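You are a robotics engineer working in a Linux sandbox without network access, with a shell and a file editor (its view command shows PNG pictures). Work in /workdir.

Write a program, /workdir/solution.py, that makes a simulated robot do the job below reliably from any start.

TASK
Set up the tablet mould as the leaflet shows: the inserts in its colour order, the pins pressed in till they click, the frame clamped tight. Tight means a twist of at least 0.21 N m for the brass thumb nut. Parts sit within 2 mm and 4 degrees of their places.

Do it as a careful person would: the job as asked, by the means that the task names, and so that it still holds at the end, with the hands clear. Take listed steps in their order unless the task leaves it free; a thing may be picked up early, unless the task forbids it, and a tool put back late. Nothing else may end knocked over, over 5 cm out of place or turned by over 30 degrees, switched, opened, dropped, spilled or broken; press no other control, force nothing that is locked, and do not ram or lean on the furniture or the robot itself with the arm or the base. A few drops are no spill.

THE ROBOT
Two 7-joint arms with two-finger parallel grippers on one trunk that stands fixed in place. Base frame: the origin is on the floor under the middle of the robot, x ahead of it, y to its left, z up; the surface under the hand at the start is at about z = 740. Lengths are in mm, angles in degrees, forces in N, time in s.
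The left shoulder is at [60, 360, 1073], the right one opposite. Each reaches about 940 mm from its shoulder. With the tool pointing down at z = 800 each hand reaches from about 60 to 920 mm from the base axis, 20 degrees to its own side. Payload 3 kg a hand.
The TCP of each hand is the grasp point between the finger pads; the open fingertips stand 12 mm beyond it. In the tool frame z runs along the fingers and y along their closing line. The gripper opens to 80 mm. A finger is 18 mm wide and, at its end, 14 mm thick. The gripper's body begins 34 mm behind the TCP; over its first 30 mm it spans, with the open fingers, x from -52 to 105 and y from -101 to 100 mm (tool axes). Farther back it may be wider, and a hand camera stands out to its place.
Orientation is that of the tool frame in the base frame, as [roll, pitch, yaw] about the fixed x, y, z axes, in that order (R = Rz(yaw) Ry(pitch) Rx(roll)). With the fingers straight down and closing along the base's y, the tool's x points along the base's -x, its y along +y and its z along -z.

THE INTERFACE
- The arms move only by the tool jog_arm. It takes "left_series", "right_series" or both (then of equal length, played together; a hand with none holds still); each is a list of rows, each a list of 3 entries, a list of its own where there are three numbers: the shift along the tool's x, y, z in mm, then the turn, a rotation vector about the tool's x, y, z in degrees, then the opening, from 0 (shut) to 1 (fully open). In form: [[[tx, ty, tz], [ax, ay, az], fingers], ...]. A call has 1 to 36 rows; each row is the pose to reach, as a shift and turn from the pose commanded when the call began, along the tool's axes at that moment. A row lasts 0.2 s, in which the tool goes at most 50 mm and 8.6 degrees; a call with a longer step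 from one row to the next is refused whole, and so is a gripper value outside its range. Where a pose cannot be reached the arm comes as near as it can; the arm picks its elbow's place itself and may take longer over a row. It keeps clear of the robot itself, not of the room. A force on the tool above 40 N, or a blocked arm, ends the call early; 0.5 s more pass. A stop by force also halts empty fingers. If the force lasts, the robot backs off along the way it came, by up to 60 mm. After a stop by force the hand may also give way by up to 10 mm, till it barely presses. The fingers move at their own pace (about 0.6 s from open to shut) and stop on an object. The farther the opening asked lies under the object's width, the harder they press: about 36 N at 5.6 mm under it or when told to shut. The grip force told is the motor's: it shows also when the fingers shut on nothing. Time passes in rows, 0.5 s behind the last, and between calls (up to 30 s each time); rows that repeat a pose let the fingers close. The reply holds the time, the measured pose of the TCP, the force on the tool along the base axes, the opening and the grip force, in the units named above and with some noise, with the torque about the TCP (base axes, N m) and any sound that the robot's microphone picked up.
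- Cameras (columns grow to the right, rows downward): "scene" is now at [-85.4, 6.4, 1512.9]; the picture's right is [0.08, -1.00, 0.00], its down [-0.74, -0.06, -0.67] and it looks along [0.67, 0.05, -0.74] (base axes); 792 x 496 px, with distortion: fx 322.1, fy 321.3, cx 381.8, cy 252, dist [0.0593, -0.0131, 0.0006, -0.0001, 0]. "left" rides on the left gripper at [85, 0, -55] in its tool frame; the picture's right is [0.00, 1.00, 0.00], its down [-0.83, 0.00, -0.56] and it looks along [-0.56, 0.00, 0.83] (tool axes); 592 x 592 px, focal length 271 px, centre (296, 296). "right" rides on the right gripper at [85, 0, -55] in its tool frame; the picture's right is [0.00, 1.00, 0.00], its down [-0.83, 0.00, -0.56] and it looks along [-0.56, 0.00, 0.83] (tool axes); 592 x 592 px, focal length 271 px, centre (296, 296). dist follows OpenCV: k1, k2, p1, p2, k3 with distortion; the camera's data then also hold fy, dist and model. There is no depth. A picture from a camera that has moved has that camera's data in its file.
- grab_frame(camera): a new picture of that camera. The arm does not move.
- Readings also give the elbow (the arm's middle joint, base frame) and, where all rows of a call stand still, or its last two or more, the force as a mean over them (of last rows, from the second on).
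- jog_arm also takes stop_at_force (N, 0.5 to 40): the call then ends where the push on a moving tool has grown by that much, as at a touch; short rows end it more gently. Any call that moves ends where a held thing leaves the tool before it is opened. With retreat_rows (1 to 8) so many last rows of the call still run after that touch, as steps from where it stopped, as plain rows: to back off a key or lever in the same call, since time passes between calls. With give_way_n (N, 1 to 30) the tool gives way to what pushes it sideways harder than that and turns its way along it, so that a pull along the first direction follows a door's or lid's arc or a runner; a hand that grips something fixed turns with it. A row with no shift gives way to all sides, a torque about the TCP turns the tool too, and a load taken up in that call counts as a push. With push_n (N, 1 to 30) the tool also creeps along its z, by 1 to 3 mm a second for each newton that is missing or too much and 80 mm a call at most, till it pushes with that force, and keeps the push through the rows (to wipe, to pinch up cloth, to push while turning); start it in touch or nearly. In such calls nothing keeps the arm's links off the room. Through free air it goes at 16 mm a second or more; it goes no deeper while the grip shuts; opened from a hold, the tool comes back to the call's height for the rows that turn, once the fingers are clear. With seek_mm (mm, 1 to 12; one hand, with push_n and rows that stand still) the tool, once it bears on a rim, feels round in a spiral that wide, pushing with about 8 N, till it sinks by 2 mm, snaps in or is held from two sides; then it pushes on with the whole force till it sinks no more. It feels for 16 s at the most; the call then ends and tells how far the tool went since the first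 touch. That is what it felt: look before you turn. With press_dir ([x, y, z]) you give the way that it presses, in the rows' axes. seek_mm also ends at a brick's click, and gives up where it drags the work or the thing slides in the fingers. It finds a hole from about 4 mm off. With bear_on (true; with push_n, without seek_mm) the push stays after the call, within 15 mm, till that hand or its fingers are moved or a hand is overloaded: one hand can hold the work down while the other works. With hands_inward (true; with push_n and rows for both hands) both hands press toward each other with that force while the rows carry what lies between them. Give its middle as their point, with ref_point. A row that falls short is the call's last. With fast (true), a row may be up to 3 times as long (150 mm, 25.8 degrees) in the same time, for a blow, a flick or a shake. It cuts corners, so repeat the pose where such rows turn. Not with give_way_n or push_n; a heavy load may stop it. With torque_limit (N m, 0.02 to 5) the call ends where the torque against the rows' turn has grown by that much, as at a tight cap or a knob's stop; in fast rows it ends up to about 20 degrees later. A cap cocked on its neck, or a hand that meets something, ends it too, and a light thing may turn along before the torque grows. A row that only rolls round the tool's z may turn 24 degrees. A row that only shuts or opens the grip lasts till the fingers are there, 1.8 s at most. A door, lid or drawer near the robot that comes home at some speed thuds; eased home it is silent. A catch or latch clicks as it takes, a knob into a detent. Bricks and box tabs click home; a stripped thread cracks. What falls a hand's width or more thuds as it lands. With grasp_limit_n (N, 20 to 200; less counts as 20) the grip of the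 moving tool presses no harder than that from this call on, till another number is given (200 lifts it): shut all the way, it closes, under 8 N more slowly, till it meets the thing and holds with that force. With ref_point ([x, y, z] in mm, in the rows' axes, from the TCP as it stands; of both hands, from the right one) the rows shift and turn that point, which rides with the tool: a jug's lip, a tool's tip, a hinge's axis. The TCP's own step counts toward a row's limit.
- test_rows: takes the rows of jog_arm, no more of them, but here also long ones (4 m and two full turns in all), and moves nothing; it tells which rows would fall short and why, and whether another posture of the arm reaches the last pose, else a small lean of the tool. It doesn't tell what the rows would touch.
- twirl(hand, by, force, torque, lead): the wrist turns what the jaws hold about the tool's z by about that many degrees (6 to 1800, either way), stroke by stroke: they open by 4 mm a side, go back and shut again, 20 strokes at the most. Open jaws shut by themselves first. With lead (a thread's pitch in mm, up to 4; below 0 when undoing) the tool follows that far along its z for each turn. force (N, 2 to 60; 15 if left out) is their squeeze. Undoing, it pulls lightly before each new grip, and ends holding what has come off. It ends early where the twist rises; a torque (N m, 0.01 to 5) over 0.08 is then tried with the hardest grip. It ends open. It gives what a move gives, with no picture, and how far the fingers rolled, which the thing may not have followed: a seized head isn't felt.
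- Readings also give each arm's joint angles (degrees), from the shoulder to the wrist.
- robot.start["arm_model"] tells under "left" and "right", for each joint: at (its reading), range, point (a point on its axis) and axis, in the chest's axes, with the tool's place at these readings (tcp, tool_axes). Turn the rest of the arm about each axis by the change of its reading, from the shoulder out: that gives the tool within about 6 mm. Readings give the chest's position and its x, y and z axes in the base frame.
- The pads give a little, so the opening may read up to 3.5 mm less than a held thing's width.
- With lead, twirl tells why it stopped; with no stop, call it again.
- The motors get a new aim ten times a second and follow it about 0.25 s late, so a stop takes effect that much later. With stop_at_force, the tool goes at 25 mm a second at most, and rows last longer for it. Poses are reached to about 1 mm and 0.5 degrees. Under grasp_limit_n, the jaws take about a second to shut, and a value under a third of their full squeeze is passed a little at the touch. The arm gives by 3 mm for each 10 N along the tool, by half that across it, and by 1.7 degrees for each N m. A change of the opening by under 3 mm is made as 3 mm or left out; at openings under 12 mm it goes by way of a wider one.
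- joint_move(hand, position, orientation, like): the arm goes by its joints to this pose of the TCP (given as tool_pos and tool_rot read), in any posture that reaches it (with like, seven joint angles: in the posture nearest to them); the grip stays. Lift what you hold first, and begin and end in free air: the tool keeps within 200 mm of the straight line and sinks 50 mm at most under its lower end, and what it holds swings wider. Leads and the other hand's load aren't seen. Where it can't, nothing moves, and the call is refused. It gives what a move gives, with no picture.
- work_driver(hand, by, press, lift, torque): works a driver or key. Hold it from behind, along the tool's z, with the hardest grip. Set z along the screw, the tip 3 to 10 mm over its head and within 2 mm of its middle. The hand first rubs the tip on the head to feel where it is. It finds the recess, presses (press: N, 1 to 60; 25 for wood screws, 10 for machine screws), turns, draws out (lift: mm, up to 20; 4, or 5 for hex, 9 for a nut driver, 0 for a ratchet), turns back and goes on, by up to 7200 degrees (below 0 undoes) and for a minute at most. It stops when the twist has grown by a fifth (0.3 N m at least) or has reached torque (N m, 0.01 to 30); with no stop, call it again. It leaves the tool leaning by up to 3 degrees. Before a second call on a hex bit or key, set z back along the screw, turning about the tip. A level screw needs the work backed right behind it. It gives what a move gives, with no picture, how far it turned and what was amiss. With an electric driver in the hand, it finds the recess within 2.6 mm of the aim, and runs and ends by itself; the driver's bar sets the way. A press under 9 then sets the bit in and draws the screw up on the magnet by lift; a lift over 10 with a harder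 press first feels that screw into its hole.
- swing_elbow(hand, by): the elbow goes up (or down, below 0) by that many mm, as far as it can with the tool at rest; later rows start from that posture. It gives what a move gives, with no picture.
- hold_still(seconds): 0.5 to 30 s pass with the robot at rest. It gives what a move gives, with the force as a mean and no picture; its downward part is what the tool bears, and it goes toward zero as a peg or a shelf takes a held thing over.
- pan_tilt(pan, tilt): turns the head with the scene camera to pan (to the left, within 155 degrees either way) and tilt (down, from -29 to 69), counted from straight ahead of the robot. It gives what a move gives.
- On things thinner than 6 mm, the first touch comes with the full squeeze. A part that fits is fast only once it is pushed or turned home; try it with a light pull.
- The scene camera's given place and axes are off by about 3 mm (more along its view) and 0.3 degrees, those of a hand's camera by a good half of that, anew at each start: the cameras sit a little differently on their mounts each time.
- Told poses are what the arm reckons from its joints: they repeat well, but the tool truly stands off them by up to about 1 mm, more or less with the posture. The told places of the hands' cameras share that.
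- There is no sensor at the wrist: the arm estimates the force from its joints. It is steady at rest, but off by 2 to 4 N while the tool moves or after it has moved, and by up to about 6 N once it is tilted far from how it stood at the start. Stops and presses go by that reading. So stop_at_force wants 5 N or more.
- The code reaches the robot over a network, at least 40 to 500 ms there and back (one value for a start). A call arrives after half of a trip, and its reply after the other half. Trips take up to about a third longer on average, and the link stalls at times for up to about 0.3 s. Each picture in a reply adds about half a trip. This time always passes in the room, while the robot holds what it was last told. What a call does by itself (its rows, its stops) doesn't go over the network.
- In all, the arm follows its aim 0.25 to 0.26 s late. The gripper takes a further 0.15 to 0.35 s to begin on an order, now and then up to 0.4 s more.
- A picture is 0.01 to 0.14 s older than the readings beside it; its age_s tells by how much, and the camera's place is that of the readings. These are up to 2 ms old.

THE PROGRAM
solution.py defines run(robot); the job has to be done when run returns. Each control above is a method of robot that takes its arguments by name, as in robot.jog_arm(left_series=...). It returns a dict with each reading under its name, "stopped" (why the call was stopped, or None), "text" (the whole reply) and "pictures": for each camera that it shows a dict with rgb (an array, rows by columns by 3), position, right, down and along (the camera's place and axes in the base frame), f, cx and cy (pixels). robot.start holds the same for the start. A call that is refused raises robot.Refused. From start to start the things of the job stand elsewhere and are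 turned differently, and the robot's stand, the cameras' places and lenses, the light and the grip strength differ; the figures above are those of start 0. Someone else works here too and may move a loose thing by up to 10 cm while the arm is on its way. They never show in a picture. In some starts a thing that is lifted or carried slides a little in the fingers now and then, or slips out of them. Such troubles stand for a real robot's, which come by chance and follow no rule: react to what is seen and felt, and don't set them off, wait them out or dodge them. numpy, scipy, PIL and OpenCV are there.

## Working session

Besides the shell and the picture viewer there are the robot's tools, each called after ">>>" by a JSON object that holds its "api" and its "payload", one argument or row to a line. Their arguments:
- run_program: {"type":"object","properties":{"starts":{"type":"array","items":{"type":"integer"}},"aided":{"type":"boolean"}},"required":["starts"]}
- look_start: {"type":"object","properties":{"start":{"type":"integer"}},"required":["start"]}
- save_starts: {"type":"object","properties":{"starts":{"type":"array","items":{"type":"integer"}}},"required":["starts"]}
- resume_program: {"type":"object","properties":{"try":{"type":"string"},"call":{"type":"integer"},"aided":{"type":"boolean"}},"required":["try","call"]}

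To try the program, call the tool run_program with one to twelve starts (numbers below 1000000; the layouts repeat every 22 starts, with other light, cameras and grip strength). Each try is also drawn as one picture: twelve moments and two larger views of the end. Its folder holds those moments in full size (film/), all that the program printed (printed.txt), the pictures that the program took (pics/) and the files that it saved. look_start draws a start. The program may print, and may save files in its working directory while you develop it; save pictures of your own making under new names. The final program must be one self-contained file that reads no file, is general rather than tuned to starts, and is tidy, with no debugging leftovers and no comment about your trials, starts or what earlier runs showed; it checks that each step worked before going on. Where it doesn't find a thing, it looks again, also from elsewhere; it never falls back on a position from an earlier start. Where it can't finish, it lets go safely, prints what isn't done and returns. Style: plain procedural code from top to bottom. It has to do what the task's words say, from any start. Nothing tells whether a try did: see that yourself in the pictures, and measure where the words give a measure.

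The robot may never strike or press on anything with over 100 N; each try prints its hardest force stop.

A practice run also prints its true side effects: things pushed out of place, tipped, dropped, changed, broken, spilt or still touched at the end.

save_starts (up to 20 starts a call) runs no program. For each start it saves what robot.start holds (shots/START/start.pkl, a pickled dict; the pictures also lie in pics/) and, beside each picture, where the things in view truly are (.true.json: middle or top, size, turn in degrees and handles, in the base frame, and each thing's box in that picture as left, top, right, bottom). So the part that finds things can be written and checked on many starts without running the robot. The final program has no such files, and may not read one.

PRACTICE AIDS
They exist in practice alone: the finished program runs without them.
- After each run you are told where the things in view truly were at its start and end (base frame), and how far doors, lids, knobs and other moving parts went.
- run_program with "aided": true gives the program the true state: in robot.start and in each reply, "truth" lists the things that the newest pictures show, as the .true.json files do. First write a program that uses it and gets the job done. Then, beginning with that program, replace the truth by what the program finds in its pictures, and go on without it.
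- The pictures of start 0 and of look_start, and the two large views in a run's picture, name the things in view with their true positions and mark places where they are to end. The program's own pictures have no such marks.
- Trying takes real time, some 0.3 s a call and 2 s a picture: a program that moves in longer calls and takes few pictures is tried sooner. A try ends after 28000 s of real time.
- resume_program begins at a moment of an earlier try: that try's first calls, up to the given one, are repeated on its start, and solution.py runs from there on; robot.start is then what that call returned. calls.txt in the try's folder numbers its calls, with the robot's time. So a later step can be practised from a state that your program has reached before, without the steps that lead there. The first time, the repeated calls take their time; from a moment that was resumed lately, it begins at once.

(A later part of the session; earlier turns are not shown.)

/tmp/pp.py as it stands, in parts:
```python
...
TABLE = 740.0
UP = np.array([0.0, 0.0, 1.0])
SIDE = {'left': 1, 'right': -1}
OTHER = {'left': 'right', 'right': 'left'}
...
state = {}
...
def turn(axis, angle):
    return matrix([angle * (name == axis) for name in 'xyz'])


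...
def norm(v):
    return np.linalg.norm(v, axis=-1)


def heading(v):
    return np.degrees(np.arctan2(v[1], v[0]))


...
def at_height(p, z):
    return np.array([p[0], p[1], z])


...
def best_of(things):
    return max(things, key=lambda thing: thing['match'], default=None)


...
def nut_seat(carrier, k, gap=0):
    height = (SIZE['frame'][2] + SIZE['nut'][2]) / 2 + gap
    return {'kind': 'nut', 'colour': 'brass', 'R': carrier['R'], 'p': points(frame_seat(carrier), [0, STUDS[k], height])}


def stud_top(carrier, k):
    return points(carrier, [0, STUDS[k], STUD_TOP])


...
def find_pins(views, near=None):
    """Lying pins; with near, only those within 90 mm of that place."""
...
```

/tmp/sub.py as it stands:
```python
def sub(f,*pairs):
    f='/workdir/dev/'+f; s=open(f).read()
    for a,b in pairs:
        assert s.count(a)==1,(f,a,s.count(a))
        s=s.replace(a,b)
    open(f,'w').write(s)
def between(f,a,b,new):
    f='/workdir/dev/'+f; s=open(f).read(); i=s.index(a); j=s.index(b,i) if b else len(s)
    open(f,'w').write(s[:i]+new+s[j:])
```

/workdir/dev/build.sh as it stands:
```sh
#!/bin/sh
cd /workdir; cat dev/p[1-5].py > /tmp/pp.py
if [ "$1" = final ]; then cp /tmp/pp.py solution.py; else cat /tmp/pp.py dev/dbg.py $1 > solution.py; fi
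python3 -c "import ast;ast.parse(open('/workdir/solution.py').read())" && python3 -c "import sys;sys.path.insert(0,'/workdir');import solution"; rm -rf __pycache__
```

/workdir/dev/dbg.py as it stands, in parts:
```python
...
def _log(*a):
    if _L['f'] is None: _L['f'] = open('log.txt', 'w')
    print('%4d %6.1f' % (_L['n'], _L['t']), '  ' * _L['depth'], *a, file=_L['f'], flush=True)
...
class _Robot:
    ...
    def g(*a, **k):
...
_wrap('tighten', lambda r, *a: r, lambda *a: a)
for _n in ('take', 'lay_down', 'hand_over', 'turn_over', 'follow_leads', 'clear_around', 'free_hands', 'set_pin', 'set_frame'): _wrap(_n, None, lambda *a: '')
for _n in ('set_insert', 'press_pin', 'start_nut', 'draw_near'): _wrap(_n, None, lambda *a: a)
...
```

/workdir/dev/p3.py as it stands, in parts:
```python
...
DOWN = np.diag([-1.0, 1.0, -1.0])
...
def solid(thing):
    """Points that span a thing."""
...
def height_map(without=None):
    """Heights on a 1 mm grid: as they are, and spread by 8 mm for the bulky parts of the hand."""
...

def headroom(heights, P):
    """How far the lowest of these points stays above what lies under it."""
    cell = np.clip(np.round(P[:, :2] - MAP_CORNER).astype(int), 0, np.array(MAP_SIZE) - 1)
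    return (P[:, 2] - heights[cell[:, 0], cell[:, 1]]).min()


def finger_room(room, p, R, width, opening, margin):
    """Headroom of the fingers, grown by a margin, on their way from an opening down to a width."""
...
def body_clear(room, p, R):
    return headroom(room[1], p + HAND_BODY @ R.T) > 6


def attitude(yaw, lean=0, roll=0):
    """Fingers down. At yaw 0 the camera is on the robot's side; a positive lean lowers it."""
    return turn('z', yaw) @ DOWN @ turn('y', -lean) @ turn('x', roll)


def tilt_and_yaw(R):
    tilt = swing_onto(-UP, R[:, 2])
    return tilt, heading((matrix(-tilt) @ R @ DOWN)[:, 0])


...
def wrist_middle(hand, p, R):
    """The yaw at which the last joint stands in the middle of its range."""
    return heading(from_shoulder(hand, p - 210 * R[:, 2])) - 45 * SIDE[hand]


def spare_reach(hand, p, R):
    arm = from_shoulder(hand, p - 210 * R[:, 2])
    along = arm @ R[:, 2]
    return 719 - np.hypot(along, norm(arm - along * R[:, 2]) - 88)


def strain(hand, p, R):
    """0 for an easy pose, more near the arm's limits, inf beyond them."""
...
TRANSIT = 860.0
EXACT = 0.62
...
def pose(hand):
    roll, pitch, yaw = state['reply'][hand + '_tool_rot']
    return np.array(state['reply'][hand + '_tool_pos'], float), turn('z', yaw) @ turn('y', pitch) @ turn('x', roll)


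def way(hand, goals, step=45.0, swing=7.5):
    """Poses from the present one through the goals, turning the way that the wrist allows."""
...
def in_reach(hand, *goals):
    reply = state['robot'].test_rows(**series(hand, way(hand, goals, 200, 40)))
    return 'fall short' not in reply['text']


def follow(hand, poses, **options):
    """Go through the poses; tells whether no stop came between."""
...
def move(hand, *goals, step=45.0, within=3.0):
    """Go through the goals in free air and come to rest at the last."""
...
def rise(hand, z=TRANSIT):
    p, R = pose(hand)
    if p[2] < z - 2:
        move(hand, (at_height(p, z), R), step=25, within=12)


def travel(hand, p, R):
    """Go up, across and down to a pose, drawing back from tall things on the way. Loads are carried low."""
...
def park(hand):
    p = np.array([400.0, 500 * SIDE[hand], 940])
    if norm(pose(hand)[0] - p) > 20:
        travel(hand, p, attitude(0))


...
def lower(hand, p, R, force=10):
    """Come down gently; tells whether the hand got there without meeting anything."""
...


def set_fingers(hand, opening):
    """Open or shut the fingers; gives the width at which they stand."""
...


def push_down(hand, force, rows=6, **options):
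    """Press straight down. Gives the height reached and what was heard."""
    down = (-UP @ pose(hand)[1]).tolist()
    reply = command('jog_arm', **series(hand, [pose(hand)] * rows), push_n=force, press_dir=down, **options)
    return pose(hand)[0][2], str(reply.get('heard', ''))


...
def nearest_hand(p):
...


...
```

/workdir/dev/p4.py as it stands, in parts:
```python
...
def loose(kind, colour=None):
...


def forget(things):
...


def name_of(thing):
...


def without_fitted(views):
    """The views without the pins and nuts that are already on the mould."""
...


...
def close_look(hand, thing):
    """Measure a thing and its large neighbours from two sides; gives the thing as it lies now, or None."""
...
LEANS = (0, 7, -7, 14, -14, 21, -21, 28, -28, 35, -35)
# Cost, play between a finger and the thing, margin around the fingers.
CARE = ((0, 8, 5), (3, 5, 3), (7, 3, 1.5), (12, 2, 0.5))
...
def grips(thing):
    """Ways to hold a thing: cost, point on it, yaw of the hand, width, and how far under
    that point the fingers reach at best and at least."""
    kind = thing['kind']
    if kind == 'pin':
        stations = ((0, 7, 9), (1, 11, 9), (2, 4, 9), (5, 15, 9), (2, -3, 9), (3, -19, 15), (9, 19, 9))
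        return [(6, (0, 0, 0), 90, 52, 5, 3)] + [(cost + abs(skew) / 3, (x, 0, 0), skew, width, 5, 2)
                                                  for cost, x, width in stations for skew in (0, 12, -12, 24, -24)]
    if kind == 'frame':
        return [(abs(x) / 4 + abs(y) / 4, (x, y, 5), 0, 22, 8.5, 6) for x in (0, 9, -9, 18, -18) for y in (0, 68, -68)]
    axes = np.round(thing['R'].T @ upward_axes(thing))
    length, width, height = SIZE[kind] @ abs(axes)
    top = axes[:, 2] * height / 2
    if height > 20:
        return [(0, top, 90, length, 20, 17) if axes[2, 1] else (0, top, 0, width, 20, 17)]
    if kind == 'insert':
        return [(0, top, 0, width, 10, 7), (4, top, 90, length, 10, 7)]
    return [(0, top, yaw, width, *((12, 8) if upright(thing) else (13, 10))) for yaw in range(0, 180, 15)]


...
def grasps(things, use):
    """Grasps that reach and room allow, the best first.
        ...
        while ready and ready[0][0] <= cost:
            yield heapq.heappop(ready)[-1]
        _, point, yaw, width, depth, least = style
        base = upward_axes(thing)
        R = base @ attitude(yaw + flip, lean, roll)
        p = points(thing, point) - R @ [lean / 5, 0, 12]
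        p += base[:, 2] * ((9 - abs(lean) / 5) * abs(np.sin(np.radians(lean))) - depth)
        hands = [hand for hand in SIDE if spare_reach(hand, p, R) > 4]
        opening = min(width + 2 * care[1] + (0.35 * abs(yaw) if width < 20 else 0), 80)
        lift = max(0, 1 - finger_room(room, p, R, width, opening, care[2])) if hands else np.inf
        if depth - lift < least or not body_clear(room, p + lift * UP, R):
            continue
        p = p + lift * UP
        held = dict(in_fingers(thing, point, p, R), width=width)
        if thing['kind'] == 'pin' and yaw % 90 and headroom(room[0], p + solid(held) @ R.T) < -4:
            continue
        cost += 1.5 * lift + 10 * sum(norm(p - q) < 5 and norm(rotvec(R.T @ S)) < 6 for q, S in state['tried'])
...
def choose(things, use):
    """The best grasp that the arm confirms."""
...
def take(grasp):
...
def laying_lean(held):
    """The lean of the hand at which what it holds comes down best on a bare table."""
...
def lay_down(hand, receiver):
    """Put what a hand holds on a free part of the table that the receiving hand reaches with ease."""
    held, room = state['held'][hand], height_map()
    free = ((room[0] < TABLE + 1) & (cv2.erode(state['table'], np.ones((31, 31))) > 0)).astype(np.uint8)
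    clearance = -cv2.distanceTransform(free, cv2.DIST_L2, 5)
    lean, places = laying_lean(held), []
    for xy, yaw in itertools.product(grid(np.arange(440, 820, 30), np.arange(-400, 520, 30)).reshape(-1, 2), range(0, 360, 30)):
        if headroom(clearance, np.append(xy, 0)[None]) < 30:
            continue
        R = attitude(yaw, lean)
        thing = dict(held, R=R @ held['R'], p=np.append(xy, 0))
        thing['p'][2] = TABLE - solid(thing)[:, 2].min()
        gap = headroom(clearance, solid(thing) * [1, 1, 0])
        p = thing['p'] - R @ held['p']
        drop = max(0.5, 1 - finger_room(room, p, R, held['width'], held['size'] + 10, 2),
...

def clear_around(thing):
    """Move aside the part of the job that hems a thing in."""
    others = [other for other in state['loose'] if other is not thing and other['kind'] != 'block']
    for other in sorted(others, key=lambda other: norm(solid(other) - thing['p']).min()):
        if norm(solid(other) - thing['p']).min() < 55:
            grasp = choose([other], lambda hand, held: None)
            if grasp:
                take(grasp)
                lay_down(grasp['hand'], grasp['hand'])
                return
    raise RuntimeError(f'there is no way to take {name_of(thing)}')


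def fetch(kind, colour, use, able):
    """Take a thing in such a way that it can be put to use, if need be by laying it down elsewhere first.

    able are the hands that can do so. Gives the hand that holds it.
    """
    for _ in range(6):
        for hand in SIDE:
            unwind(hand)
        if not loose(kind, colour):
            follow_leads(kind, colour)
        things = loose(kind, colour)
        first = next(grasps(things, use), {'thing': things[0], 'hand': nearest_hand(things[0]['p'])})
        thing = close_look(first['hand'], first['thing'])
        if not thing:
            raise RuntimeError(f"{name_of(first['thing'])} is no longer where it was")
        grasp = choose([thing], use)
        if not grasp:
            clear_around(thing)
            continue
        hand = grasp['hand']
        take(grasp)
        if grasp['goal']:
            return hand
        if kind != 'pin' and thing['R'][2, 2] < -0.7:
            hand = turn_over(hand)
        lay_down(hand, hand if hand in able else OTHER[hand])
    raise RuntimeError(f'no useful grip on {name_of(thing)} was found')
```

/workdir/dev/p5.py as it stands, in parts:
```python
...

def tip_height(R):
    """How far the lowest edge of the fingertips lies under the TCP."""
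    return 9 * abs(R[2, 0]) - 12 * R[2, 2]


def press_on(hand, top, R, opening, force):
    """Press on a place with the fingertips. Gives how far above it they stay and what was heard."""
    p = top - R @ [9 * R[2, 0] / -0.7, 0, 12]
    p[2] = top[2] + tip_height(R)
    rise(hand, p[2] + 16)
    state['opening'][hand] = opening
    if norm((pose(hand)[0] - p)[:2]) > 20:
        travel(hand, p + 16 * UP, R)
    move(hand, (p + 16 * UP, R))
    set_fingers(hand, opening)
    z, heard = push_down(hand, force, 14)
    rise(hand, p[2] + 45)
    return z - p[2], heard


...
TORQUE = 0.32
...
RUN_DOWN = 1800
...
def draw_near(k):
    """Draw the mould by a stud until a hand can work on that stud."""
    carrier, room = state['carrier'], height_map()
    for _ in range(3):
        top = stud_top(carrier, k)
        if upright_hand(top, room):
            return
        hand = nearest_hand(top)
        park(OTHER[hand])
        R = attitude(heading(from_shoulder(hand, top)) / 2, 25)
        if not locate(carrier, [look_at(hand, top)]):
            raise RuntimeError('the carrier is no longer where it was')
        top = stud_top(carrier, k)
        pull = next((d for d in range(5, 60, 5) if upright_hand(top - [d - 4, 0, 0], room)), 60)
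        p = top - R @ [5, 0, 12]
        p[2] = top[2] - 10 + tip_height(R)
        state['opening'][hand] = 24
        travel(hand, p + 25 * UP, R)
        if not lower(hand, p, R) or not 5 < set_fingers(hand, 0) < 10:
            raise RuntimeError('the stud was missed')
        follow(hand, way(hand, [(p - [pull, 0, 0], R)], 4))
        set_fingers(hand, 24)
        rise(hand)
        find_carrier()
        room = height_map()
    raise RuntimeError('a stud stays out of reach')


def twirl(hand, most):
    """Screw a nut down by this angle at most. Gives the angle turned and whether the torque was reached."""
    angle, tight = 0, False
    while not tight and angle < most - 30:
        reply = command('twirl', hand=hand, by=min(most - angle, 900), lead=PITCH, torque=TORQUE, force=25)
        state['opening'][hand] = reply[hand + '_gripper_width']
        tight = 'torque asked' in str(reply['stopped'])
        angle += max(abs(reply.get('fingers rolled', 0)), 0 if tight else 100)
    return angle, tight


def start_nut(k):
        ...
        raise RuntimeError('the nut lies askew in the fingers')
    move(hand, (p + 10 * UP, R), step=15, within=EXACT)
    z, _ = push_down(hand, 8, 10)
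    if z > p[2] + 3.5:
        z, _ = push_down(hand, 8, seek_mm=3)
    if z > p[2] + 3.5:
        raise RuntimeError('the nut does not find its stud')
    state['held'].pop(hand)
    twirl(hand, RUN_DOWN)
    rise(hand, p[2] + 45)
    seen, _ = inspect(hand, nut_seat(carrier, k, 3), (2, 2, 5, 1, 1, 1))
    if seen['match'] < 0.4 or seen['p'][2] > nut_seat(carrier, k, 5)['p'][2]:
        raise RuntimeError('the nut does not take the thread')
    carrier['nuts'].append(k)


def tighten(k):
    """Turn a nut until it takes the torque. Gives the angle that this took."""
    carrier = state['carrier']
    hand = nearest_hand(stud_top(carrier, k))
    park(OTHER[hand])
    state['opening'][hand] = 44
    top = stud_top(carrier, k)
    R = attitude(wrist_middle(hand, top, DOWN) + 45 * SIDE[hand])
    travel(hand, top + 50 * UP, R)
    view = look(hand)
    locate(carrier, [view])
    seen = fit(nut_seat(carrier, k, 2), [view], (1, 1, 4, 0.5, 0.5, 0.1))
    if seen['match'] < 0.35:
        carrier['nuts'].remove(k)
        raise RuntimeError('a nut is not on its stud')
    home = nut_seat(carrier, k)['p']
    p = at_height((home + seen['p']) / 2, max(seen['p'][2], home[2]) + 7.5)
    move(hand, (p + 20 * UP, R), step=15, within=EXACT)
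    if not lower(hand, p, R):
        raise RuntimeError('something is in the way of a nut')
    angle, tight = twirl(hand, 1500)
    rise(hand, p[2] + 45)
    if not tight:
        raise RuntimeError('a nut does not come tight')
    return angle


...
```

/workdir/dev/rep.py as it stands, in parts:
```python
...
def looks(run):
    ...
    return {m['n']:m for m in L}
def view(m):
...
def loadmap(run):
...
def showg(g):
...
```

View /workdir/a.png

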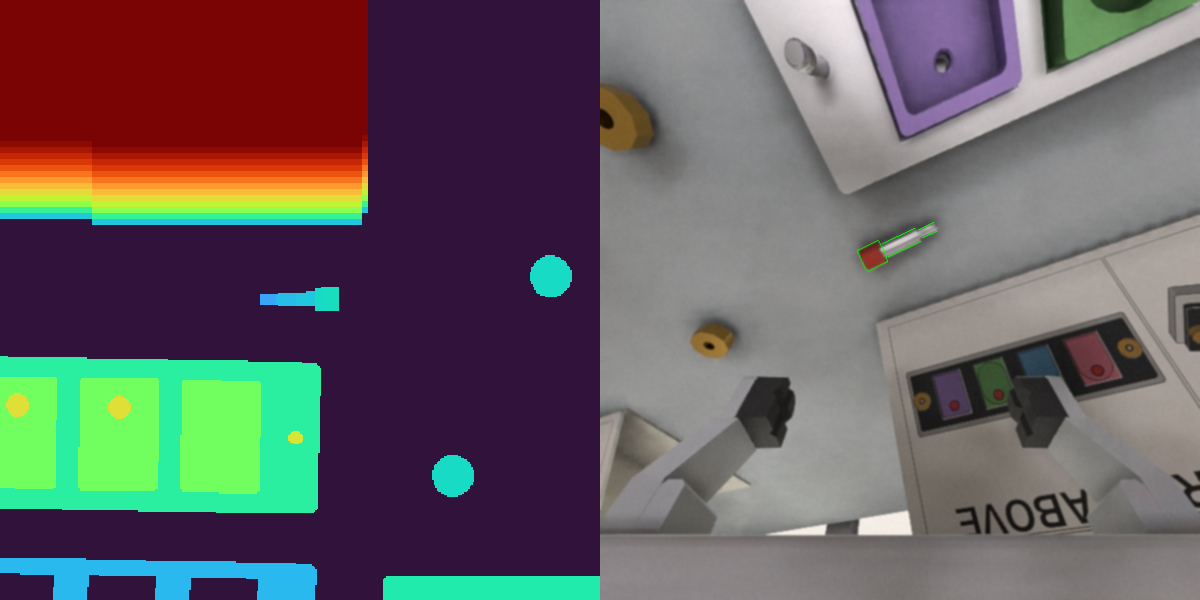

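```bash
cd /workdir; cat > /tmp/e3.py <<'EOF'
exec(open('/tmp/sub.py').read())
between('p4.py', 'def clear_around(', 'def fetch(', '''def drag(thing):
    """Draw a thing out of a tight or far place by bearing on it with the shut fingers."""
    room = height_map(thing)
    clearance = clearance_map(room)
    shape, pin = solid(thing), thing['kind'] == 'pin'
    top = thing['p'] + 5.5 * UP if pin else at_height(thing['p'], shape[:, 2].max())
    shifts = []
    for angle, length in itertools.product(range(0, 360, 20), (30, 50, 70, 90)):
        shift = turn('z', angle + heading(thing['R'][:, 0]))[:, 0] * length
        if (not pin or abs(np.sin(np.radians(angle))) < 0.7) and all(
                headroom(room[0], shape + shift * t) > -2 for t in np.arange(1, 11) / 10):
            ease = (min(headroom(clearance, (shape + shift) * [1, 1, 0]), 60) - length / 8
                    + min(spare_reach(nearest_hand(top), top + shift, DOWN), 40))
            shifts.append((ease, shift))
    for _, shift in sorted(shifts, key=lambda pair: -pair[0])[:12]:
        for lean, yaw, hand in itertools.product(LEANS, range(0, 360, 15), SIDE):
            p, R = touch_pose(top, attitude(yaw, lean))
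            if all(strain(hand, q, R) < 8 and body_clear(room, q, R) and finger_room(room, q, R, 0, 0, 1) > 0
                   for q in (p, p + shift / 2, p + shift)):
                park(OTHER[hand])
                if in_reach(hand, (at_height(p, TRANSIT), R), (p, R), (p + shift, R)):
                    state['opening'][hand] = 0
                    travel(hand, p + 12 * UP, R)
                    push_down(hand, 6)
                    follow(hand, way(hand, [(pose(hand)[0] + shift, R)], 5), push_n=6, press_dir=(-UP @ R).tolist())
                    rise(hand)
                    thing['p'] = thing['p'] + shift
                    return
    raise RuntimeError(f'there is no way to take {name_of(thing)}')


def clear_around(thing):
    """Move aside the part of the job that hems a thing in, or else draw the thing out."""
    others = [other for other in state['loose'] if other is not thing and other['kind'] != 'block']
    for other in sorted(others, key=lambda other: norm(solid(other) - thing['p']).min()):
        if norm(solid(other) - thing['p']).min() < 55:
            other = close_look(nearest_hand(other['p']), other)
            grasp = other and choose([other], lambda hand, held: None)
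            if grasp:
                take(grasp)
                lay_down(grasp['hand'], grasp['hand'])
                return
    drag(thing)


''')
sub('p4.py',
("""    free = ((room[0] < TABLE + 1) & (cv2.erode(state['table'], np.ones((31, 31))) > 0)).astype(np.uint8)
    clearance = -cv2.distanceTransform(free, cv2.DIST_L2, 5)
    lean, places = laying_lean(held), []
""", """    clearance, lean, places = clearance_map(room), laying_lean(held), []
"""),
("for skew in (0, 12, -12, 24, -24)]", "for skew in SKEWS]"),
("# Cost, play between", "SKEWS = (0, 12, -12, 24, -24, 36, -36, 48, -48)\n# Cost, play between"),
("(0.35 * abs(yaw) if width < 20 else 0)", "(0.35 * abs(yaw) + yaw ** 2 / 280 if width < 20 else 0)"),
)
sub('p3.py',
("def headroom(heights, P):", """def clearance_map(room):
    \"\"\"Minus the distance from each place to the nearest thing or edge of the table.\"\"\"
    free = (room[0] < TABLE + 1) & (cv2.erode(state['table'], np.ones((31, 31))) > 0)
    return -cv2.distanceTransform(free.astype(np.uint8), cv2.DIST_L2, 5)


def headroom(heights, P):"""),
("def push_down(", """def touch_pose(top, R):
    \"\"\"The pose in which the lowest part of the fingertips touches a place.\"\"\"
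    p = top - R @ [9 * R[2, 0] / -0.7, 0, 12]
    return at_height(p, top[2] + 9 * abs(R[2, 0]) - 12 * R[2, 2]), R


def push_down("""),
)
between('p5.py', 'def tip_height(', 'def press_on(', '')
sub('p5.py',
("""    p = top - R @ [9 * R[2, 0] / -0.7, 0, 12]
    p[2] = top[2] + tip_height(R)
""", """    p, R = touch_pose(top, R)
"""),
("""        p = top - R @ [5, 0, 12]
        p[2] = top[2] - 10 + tip_height(R)
""", """        p, R = touch_pose(top - 10 * UP, R)
"""),
("""def twirl(hand, most):""", """def twirl(hand, most, squeeze):"""),
("torque=TORQUE, force=25)", "torque=TORQUE, force=squeeze)"),
("twirl(hand, RUN_DOWN)", "twirl(hand, RUN_DOWN, 25)"),
("twirl(hand, 1500)", "twirl(hand, 1200, 40)"),
)
sub('dbg.py', ("'turn_over', 'follow_leads',", "'turn_over', 'follow_leads', 'drag',"))
EOF
python3 /tmp/e3.py
cat > /tmp/x2.py <<'EOF'


_fh = free_hands
def _torque_test():
    carrier = state['carrier']
    for k in range(2):
        hand = nearest_hand(stud_top(carrier, k)); park(OTHER[hand]); state['opening'][hand] = 44
        home = nut_seat(carrier, k)['p']; R = attitude(wrist_middle(hand, home, DOWN))
        def yaw():
            r = state['robot'].r.grab_frame(camera=hand)
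            return [u['yaw'] for u in r['truth'] if 'thumb nut' in u['name'] and norm(np.array(u['centre']) - home) < 10]
        travel(hand, home + 28 * UP, R); move(hand, (home + 28 * UP, R), within=EXACT); lower(hand, home + 8 * UP, R); set_fingers(hand, 0)
        rob = state['robot'].r; out = [rob.hold_still(seconds=0.5)[hand + '_ft_torque'][2]]; y = [yaw()]
        for sign, n in ((1, 8), (-1, 16), (1, 4))[k:]:
            for i in range(n):
                r = rob.jog_arm(**{hand + '_series': [[[0, 0, 0], [0, 0, sign * 1.0], 0]] * 3}); out.append(r[hand + '_ft_torque'][2])
                if r.get('heard'): out.append(r['heard'])
            y.append(yaw()); out.append('|')
        state['reply'] = r
        _log('TORQUE', k, out, y, r[hand + '_finger_force'])
        set_fingers(hand, 44); rise(hand)
def free_hands():
    _fh()
    if len(state['carrier']['nuts']) == 2 and _sys._getframe(1).f_code.co_name == 'run': _torque_test()
EOF
dev/build.sh /tmp/x2.py; cat > /tmp/v.py <<'EOF'
exec(open('/workdir/dev/rep.py').read())
L=looks('020_start1'); ns=[n for n in L if 312<n<=318]; vs=[view(L[n]) for n in ns]; loadmap('020_start1')
pin=best_of(find_pins(without_fitted(vs),np.array([678,-98,746]))); forget(loose('pin')); state['loose'].append(pin)
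t=time.time();print([showg(g) for g in itertools.islice(grasps([pin],lambda h,held:None),3)],time.time()-t)
pp.park=lambda h:None; pp.in_reach=lambda h,*g:print(h,g[1][0],g[2][0],tilt_and_yaw(g[1][1])) or 1/0
try: drag(pin)
except ZeroDivisionError: print(time.time()-t)
EOF
python3 /tmp/v.py
```

```text
['r [ 678.2 -117.7  756.5] cost 49.0 st (-19, 0, 0) w15 op 50 tilt [ 4.7 -5.2  0. ] yaw 42 RELAY', 'r [ 678.2 -117.7  758.8] cost 49.4 st (-19, 0, 0) w15 op 56 tilt [ 4.7 -5.2  0. ] yaw 42 RELAY', 'r [ 678.1 -117.8  757.3] cost 50.7 st (-19, 0, 0) w15 op 50 tilt [  9.4 -10.3   0. ] yaw 42 RELAY'] 4.898975849151611
right [678.1 -98.8 763.8] [ 648.  -183.6  763.8] (array([ 0., -0.,  0.]), np.float64(0.0))
4.924256086349487
```

```bash
cd /workdir; python3 - <<'EOF'
exec(open('/tmp/sub.py').read())
sub('p4.py',
("""        return [(6, (0, 0, 0), 90, 52, 5, 3)] + [(cost + abs(skew) / 3, (x, 0, 0), skew, width, 5, 2)
                                                  for cost, x, width in stations for skew in SKEWS]
""", """        sides = [(cost + abs(skew) / 3, (x, 0, 0), skew, width, 5, 2)
                 for cost, x, width in stations for skew in SKEWS if abs(skew) < 30 or abs(x) < 12]
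        return sides + [(6, (0, 0, 0), 90, 52, 5, 3)]
"""))
EOF
dev/build.sh /tmp/x2.py
```

```text
(no output)
```

>>> {"api": "run_program", "payload": {
  "starts": [1,2,4,7],
  "aided": true
}}

```text
start 1: the program ran to its end; ended at 1473 s after 625 calls; force stops 0; side effects: none; picture: runs/021_start1/film.png
truly, at the start (base frame, mm): aluminium mould carrier middle [589.0, 56.0, 767.0], turned -91.0 degrees; arched mould insert middle [499.0, 313.0, 749.0], turned 178.0 degrees; pointed mould insert middle [451.0, 464.0, 749.0], turned 159.0 degrees; oval mould insert middle [577.0, 357.0, 749.0], turned 165.0 degrees; oblong mould insert middle [693.0, 334.0, 749.0], turned -178.0 degrees; clamp frame middle [462.0, 54.0, 745.0], turned -91.0 degrees; core pin middle [473.0, -142.0, 746.0], turned -90.0 degrees; core pin middle [677.0, -98.0, 746.0], turned 92.0 degrees; core pin middle [695.0, -171.0, 746.0], turned -91.0 degrees; core pin middle [572.0, -276.0, 746.0], turned -126.0 degrees; brass thumb nut middle [560.0, -201.0, 748.0], turned 19.0 degrees; brass thumb nut middle [693.0, -266.0, 748.0], turned -74.0 degrees; pin block middle [470.0, -235.0, 750.0], turned -90.0 degrees; wax macaron middle [480.0, -395.0, 750.0], turned -90.0 degrees; wax heart middle [581.0, -400.0, 749.0], turned -78.0 degrees; pink gift box inner wall middle [550.0, -474.0, 741.0], turned to 0.0 degrees (shut 90.0, open 0.0)
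truly, at the end (base frame, mm): aluminium mould carrier middle [586.0, 57.0, 767.0], turned -90.0 degrees; arched mould insert middle [586.0, 159.0, 763.0], turned -91.0 degrees; pointed mould insert middle [586.0, 91.0, 763.0], turned -91.0 degrees; oval mould insert middle [585.0, 23.0, 763.0], turned -91.0 degrees; oblong mould insert middle [585.0, -45.0, 763.0], turned -91.0 degrees; clamp frame middle [585.0, 57.0, 777.0], turned -90.0 degrees; core pin middle [603.0, 23.0, 772.0], turned -52.0 degrees; core pin middle [603.0, -45.0, 772.0], turned -67.0 degrees; core pin middle [604.0, 91.0, 772.0], turned -100.0 degrees; core pin middle [604.0, 159.0, 772.0], turned -56.0 degrees; brass thumb nut middle [587.0, 208.0, 790.0], turned 38.0 degrees; brass thumb nut middle [585.0, -94.0, 790.0], turned -131.0 degrees; pink gift box right front ear middle [454.0, -518.0, 741.0], turned to -0.0 degrees (shut 90.0, open 0.0); pink gift box right side middle [454.0, -598.0, 741.0], turned to 0.0 degrees (shut 90.0, open 0.0); wax macaron middle [480.0, -395.0, 750.0], turned -90.0 degrees; pink gift box wall top middle [550.0, -497.0, 741.0], turned to -0.0 degrees (shut 90.0, open 0.0)
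truly, parts that move: pink gift box inner wall turns from 90 (shut) to 0 (open) degrees: 0 at the start, 0 to 0 on the way, 0 at the end; pink gift box right front ear turns from 90 (shut) to 0 (open) degrees: -0 at the start, -0 to -0 on the way, -0 at the end; pink gift box right side turns from 90 (shut) to 0 (open) degrees: 0 at the start, 0 to 0 on the way, 0 at the end; pink gift box wall top turns from 90 (shut) to 0 (open) degrees: -0 at the start, -0 to -0 on the way, -0 at the end; pink gift box left front ear turns from 90 (shut) to 0 (open) degrees: -0 at the start, -0 to -0 on the way, -0 at the end
Trouble: the pink insert has moved
Trouble: the left hand was stopped: stopped in row 11 (left hand): the held thing left the tool; the commanded pose is now the measured one
The mould is set up: pink, blue, green, purple
t 1472.7 calls 568 pics 113

start 2: the program ran to its end; ended at 1256 s after 633 calls; force stops 0; side effects: none; picture: runs/021_start2/film.png
truly, at the start (base frame, mm): aluminium mould carrier middle [789.0, 35.0, 767.0], turned -92.0 degrees; arched mould insert middle [794.0, 300.0, 749.0], turned 140.0 degrees; pointed mould insert middle [638.0, 389.0, 749.0], turned 159.0 degrees; oval mould insert middle [644.0, 270.0, 749.0], turned 38.0 degrees; oblong mould insert middle [818.0, 405.0, 749.0], turned 112.0 degrees; clamp frame middle [665.0, 45.0, 745.0], turned -90.0 degrees; core pin middle [685.0, -332.0, 746.0], turned 73.0 degrees; core pin middle [930.0, -269.0, 746.0], turned 96.0 degrees; core pin middle [635.0, -61.0, 754.0], turned 44.0 degrees; core pin middle [599.0, -172.0, 746.0], turned 152.0 degrees; brass thumb nut middle [611.0, -360.0, 748.0], turned -36.0 degrees; brass thumb nut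 middle [614.0, -236.0, 748.0], turned 163.0 degrees; wax macaron middle [680.0, -395.0, 750.0], turned -90.0 degrees; pin block middle [670.0, -235.0, 750.0], turned -90.0 degrees; pink gift box right front ear middle [654.0, -518.0, 741.0], turned to -0.0 degrees (shut 90.0, open 0.0); wax heart middle [781.0, -400.0, 749.0], turned -78.0 degrees
truly, at the end (base frame, mm): aluminium mould carrier middle [788.0, 35.0, 767.0], turned -93.0 degrees; arched mould insert middle [792.0, 136.0, 763.0], turned -93.0 degrees; pointed mould insert middle [789.0, 69.0, 763.0], turned -93.0 degrees; oval mould insert middle [786.0, 1.0, 763.0], turned -93.0 degrees; oblong mould insert middle [783.0, -67.0, 763.0], turned -93.0 degrees; clamp frame middle [787.0, 35.0, 777.0], turned -93.0 degrees; core pin middle [810.0, 136.0, 772.0], turned 0.0 degrees; core pin middle [807.0, 68.0, 772.0], turned -72.0 degrees; core pin middle [804.0, 0.0, 772.0], turned 9.0 degrees; core pin middle [801.0, -68.0, 772.0], turned 68.0 degrees; brass thumb nut middle [794.0, 186.0, 790.0], turned 15.0 degrees; brass thumb nut middle [781.0, -116.0, 790.0], turned 105.0 degrees; pink gift box right front ear middle [654.0, -518.0, 741.0], turned to -0.0 degrees (shut 90.0, open 0.0); pink gift box right side middle [654.0, -598.0, 741.0], turned to 0.0 degrees (shut 90.0, open 0.0); wax macaron middle [680.0, -395.0, 750.0], turned -90.0 degrees; pink gift box right back ear middle [654.0, -676.0, 741.0], turned to 0.0 degrees (shut 90.0, open 0.0)
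truly, parts that move: pink gift box right front ear turns from 90 (shut) to 0 (open) degrees: -0 at the start, -0 to -0 on the way, -0 at the end; pink gift box right side turns from 90 (shut) to 0 (open) degrees: 0 at the start, 0 to 0 on the way, 0 at the end; pink gift box right back ear turns from 90 (shut) to 0 (open) degrees: 0 at the start, 0 to 0 on the way, 0 at the end; pink gift box inner wall turns from 90 (shut) to 0 (open) degrees: 0 at the start, 0 to 0 on the way, 0 at the end; pink gift box left front ear turns from 90 (shut) to 0 (open) degrees: -0 at the start, -0 to -0 on the way, -0 at the end
Trouble: the right hand was stopped: stopped in row 2 (right hand): the held thing left the tool; the commanded pose is now the measured one
The mould is set up: pink, blue, green, purple
t 1255.6 calls 576 pics 110

start 4: the program ran to its end; ended at 634 s after 387 calls; force stops 0; side effects: none; picture: runs/021_start4/film.png
truly, at the start (base frame, mm): aluminium mould carrier middle [730.0, 71.0, 767.0], turned -87.0 degrees; arched mould insert middle [901.0, 367.0, 749.0], turned 32.0 degrees; pointed mould insert middle [624.0, 406.0, 749.0], turned 0.0 degrees; oval mould insert middle [594.0, 304.0, 749.0], turned 70.0 degrees; oblong mould insert middle [784.0, 346.0, 749.0], turned 28.0 degrees; clamp frame middle [605.0, 45.0, 745.0], turned -90.0 degrees; core pin middle [553.0, -123.0, 746.0], turned -162.0 degrees; core pin middle [851.0, -53.0, 746.0], turned 58.0 degrees; core pin middle [731.0, -262.0, 746.0], turned 55.0 degrees; core pin middle [554.0, -247.0, 746.0], turned -112.0 degrees; brass thumb nut middle [723.0, -196.0, 748.0], turned 45.0 degrees; brass thumb nut middle [850.0, -294.0, 748.0], turned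 -28.0 degrees; pin block middle [620.0, -235.0, 750.0], turned -90.0 degrees; wax macaron middle [630.0, -395.0, 750.0], turned -90.0 degrees; wax heart middle [731.0, -400.0, 749.0], turned -78.0 degrees
truly, at the end (base frame, mm): aluminium mould carrier middle [731.0, 70.0, 767.0], turned -87.0 degrees; arched mould insert middle [726.0, 172.0, 763.0], turned -87.0 degrees; pointed mould insert middle [729.0, 104.0, 763.0], turned -87.0 degrees; oval mould insert middle [732.0, 36.0, 763.0], turned -88.0 degrees; oblong mould insert middle [735.0, -32.0, 763.0], turned -88.0 degrees; clamp frame middle [605.0, 45.0, 745.0], turned -90.0 degrees; core pin middle [753.0, -32.0, 772.0], turned 1.0 degrees; core pin middle [851.0, -53.0, 746.0], turned 58.0 degrees; core pin middle [747.0, 105.0, 772.0], turned -49.0 degrees; core pin middle [744.0, 173.0, 772.0], turned -58.0 degrees; brass thumb nut middle [723.0, -196.0, 748.0], turned 45.0 degrees; brass thumb nut middle [850.0, -294.0, 748.0], turned -28.0 degrees; pink gift box right front ear middle [604.0, -518.0, 741.0], turned to -0.0 degrees (shut 90.0, open 0.0); pink gift box right side middle [604.0, -598.0, 741.0], turned to 0.0 degrees (shut 90.0, open 0.0); wax macaron middle [630.0, -395.0, 750.0], turned -90.0 degrees; pink gift box right back ear middle [604.0, -676.0, 741.0], turned to 0.0 degrees (shut 90.0, open 0.0)
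truly, parts that move: pink gift box right front ear turns from 90 (shut) to 0 (open) degrees: -0 at the start, -0 to -0 on the way, -0 at the end; pink gift box inner wall turns from 90 (shut) to 0 (open) degrees: 0 at the start, 0 to 0 on the way, 0 at the end; pink gift box right side turns from 90 (shut) to 0 (open) degrees: 0 at the start, 0 to 0 on the way, 0 at the end; pink gift box right back ear turns from 90 (shut) to 0 (open) degrees: 0 at the start, 0 to 0 on the way, 0 at the end
Trouble: there is no way to take the red pin
Trouble: there is no way to take the red pin
Trouble: there is no way to take the red pin
Trouble: there is no way to take the red pin
Trouble: there is no way to take the red pin
Trouble: there is no way to take the red pin
Not done: the pins, the frame, the nuts
t 633.7 calls 387 pics 96

start 7: the program ran to its end; ended at 1331 s after 670 calls; force stops 0; side effects: none; picture: runs/021_start7/film.png
truly, at the start (base frame, mm): aluminium mould carrier middle [805.0, 145.0, 767.0], turned 100.0 degrees; arched mould insert middle [761.0, 455.0, 749.0], turned -98.0 degrees; pointed mould insert middle [660.0, 447.0, 749.0], turned -138.0 degrees; oval mould insert middle [670.0, 355.0, 749.0], turned 87.0 degrees; oblong mould insert middle [915.0, 390.0, 749.0], turned 73.0 degrees; clamp frame middle [665.0, 95.0, 745.0], turned -90.0 degrees; core pin middle [593.0, -53.0, 746.0], turned -168.0 degrees; core pin middle [674.0, 69.0, 751.0], turned -14.0 degrees; core pin middle [752.0, -223.0, 746.0], turned -12.0 degrees; core pin middle [643.0, 48.0, 752.0], turned -74.0 degrees; brass thumb nut middle [921.0, -197.0, 748.0], turned 29.0 degrees; brass thumb nut middle [830.0, -70.0, 748.0], turned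 93.0 degrees; pin block middle [670.0, -185.0, 750.0], turned -90.0 degrees; wax macaron middle [680.0, -345.0, 750.0], turned -90.0 degrees; wax heart middle [781.0, -350.0, 749.0], turned -78.0 degrees; pink gift box inner wall middle [750.0, -424.0, 741.0], turned to 0.0 degrees (shut 90.0, open 0.0)
truly, at the end (base frame, mm): aluminium mould carrier middle [772.0, 142.0, 767.0], turned 88.0 degrees; arched mould insert middle [768.0, 40.0, 763.0], turned 88.0 degrees; pointed mould insert middle [771.0, 108.0, 763.0], turned 88.0 degrees; oval mould insert middle [773.0, 176.0, 763.0], turned 88.0 degrees; oblong mould insert middle [775.0, 244.0, 763.0], turned 88.0 degrees; clamp frame middle [771.0, 142.0, 777.0], turned -92.0 degrees; core pin middle [758.0, 245.0, 772.0], turned -72.0 degrees; core pin middle [750.0, 41.0, 772.0], turned 17.0 degrees; core pin middle [755.0, 177.0, 772.0], turned -64.0 degrees; core pin middle [753.0, 109.0, 772.0], turned 45.0 degrees; brass thumb nut middle [777.0, 293.0, 790.0], turned -81.0 degrees; brass thumb nut middle [767.0, -9.0, 790.0], turned 110.0 degrees; pink gift box right front ear middle [654.0, -469.0, 741.0], turned to -0.0 degrees (shut 90.0, open 0.0); pink gift box right side middle [654.0, -548.0, 741.0], turned to 0.0 degrees (shut 90.0, open 0.0); wax macaron middle [680.0, -345.0, 750.0], turned -90.0 degrees; pink gift box right lid wing middle [664.0, -703.0, 741.0], turned to 0.0 degrees (shut 90.0, open 0.0)
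truly, parts that move: pink gift box inner wall turns from 90 (shut) to 0 (open) degrees: 0 at the start, 0 to 0 on the way, 0 at the end; pink gift box right front ear turns from 90 (shut) to 0 (open) degrees: -0 at the start, -0 to -0 on the way, -0 at the end; pink gift box right side turns from 90 (shut) to 0 (open) degrees: 0 at the start, 0 to 0 on the way, 0 at the end; pink gift box right back ear turns from 90 (shut) to 0 (open) degrees: 0 at the start, 0 to 0 on the way, 0 at the end; pink gift box left front ear turns from 90 (shut) to 0 (open) degrees: -0 at the start, -0 to -0 on the way, -0 at the end; pink gift box right lid wing turns from 90 (shut) to 0 (open) degrees: 0 at the start, 0 to 0 on the way, 0 at the end
Trouble: the pink insert has moved
Trouble: the fingers missed the red pin
The mould is set up: pink, blue, green, purple
t 1330.9 calls 613 pics 122
```

```bash
cd /workdir; ls dev runs; wc -l dev/p*.py; grep TORQUE runs/021_start{1,2,7}/log.txt; grep -i drag runs/021_start1/log.txt | head
```

```text
dev:
build.sh
data.py
dbg.py
e1.py
e2.py
e3.py
e4.py
e5.py
e6.py
e7.py
geo.py
lg.sh
lib0.py
mont.py
p1.py
p2.py
p3.py
p4.py
p5.py
rep.py
s1.py

runs:
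003_start7
004_start0
005_start0
006_start0
007_start0
008_start0
009_start0
010_start0
011_start0
012_start0
013_start0
013_start12
013_start15
013_start16
013_start2
013_start21
013_start7
013_start8
014_start0
014_start17
014_start19
014_start3
015_start0
016_start0
016_start17
016_start19
016_start3
017_start0
017_start1
017_start13
017_start19
018_start0
018_start1
018_start13
018_start19
019_start0
019_start13
019_start17
019_start3
020_start0
020_start1
020_start17
020_start3
021_start1
021_start2
021_start4
021_start7
  454 dev/p1.py
  211 dev/p2.py
  370 dev/p3.py
  468 dev/p4.py
  457 dev/p5.py
 1960 total
runs/021_start1/log.txt: 558 1372.3  TORQUE 0 [0.12, 0.38, 0.3, 0.52, 0.48, 0.45, 0.29, 0.38, 0.32, '|', 0.08, 0.02, 0.15, 0.08, 0.11, 0.03, 0.08, 0.04, 0.07, 0.0, 0.09, -0.03, -0.04, -0.06, -0.02, 0.07, '|', 0.21, 0.19, 0.33, 0.25, '|'] [[27.0], [26.0], [41.0], [38.0]] 39.0
runs/021_start1/log.txt: 565 1433.0  TORQUE 1 [0.26, 0.05, -0.01, 0.24, 0.11, 0.09, 0.24, 0.19, 0.23, 0.38, 0.23, 0.28, 0.09, -0.02, -0.26, -0.33, -0.19, '|', 0.06, 0.1, 0.21, 0.54, '|'] [[-132.0], [-131.0], [-131.0]] 39.3
runs/021_start2/log.txt: 563 1174.0  TORQUE 0 [0.08, 0.2, 0.16, 0.11, 0.19, 0.14, 0.12, 0.1, 0.14, '|', -0.02, -0.11, -0.16, -0.13, -0.14, -0.05, -0.12, -0.08, -0.12, -0.06, -0.09, -0.01, -0.06, 0.02, -0.05, -0.06, '|', 0.05, 0.02, -0.03, 0.01, '|'] [[-1.0], [-1.0], [15.0], [15.0]] 33.1
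runs/021_start2/log.txt: 572 1224.2  TORQUE 1 [0.43, 0.02, -0.11, -0.03, -0.26, -0.27, -0.31, -0.5, -0.34, -0.32, -0.38, -0.42, -0.22, -0.41, -0.27, -0.18, -0.2, '|', 0.01, -0.03, -0.03, 0.07, '|'] [[103.0], [105.0], [105.0]] 33.4
runs/021_start7/log.txt: 603 1249.8  TORQUE 0 [0.21, 0.26, 0.36, 0.34, 0.24, 0.25, 0.21, 0.11, 0.06, '|', -0.14, -0.12, -0.12, -0.08, 0.08, 0.08, 0.02, -0.01, -0.03, 0.0, -0.04, -0.07, -0.08, -0.1, -0.03, -0.05, '|', 0.06, 0.24, 0.28, 0.27, '|'] [[95.0], [95.0], [111.0], [110.0]] 36.0
runs/021_start7/log.txt: 610 1299.5  TORQUE 1 [0.25, 0.04, -0.1, -0.24, -0.42, -0.51, -0.37, -0.67, -0.52, -0.61, -0.54, -0.36, -0.37, -0.63, -0.51, -0.6, -0.5, '|', -0.12, -0.27, -0.28, -0.16, '|'] [[-83.0], [-81.0], [-81.0]] 36.0
```

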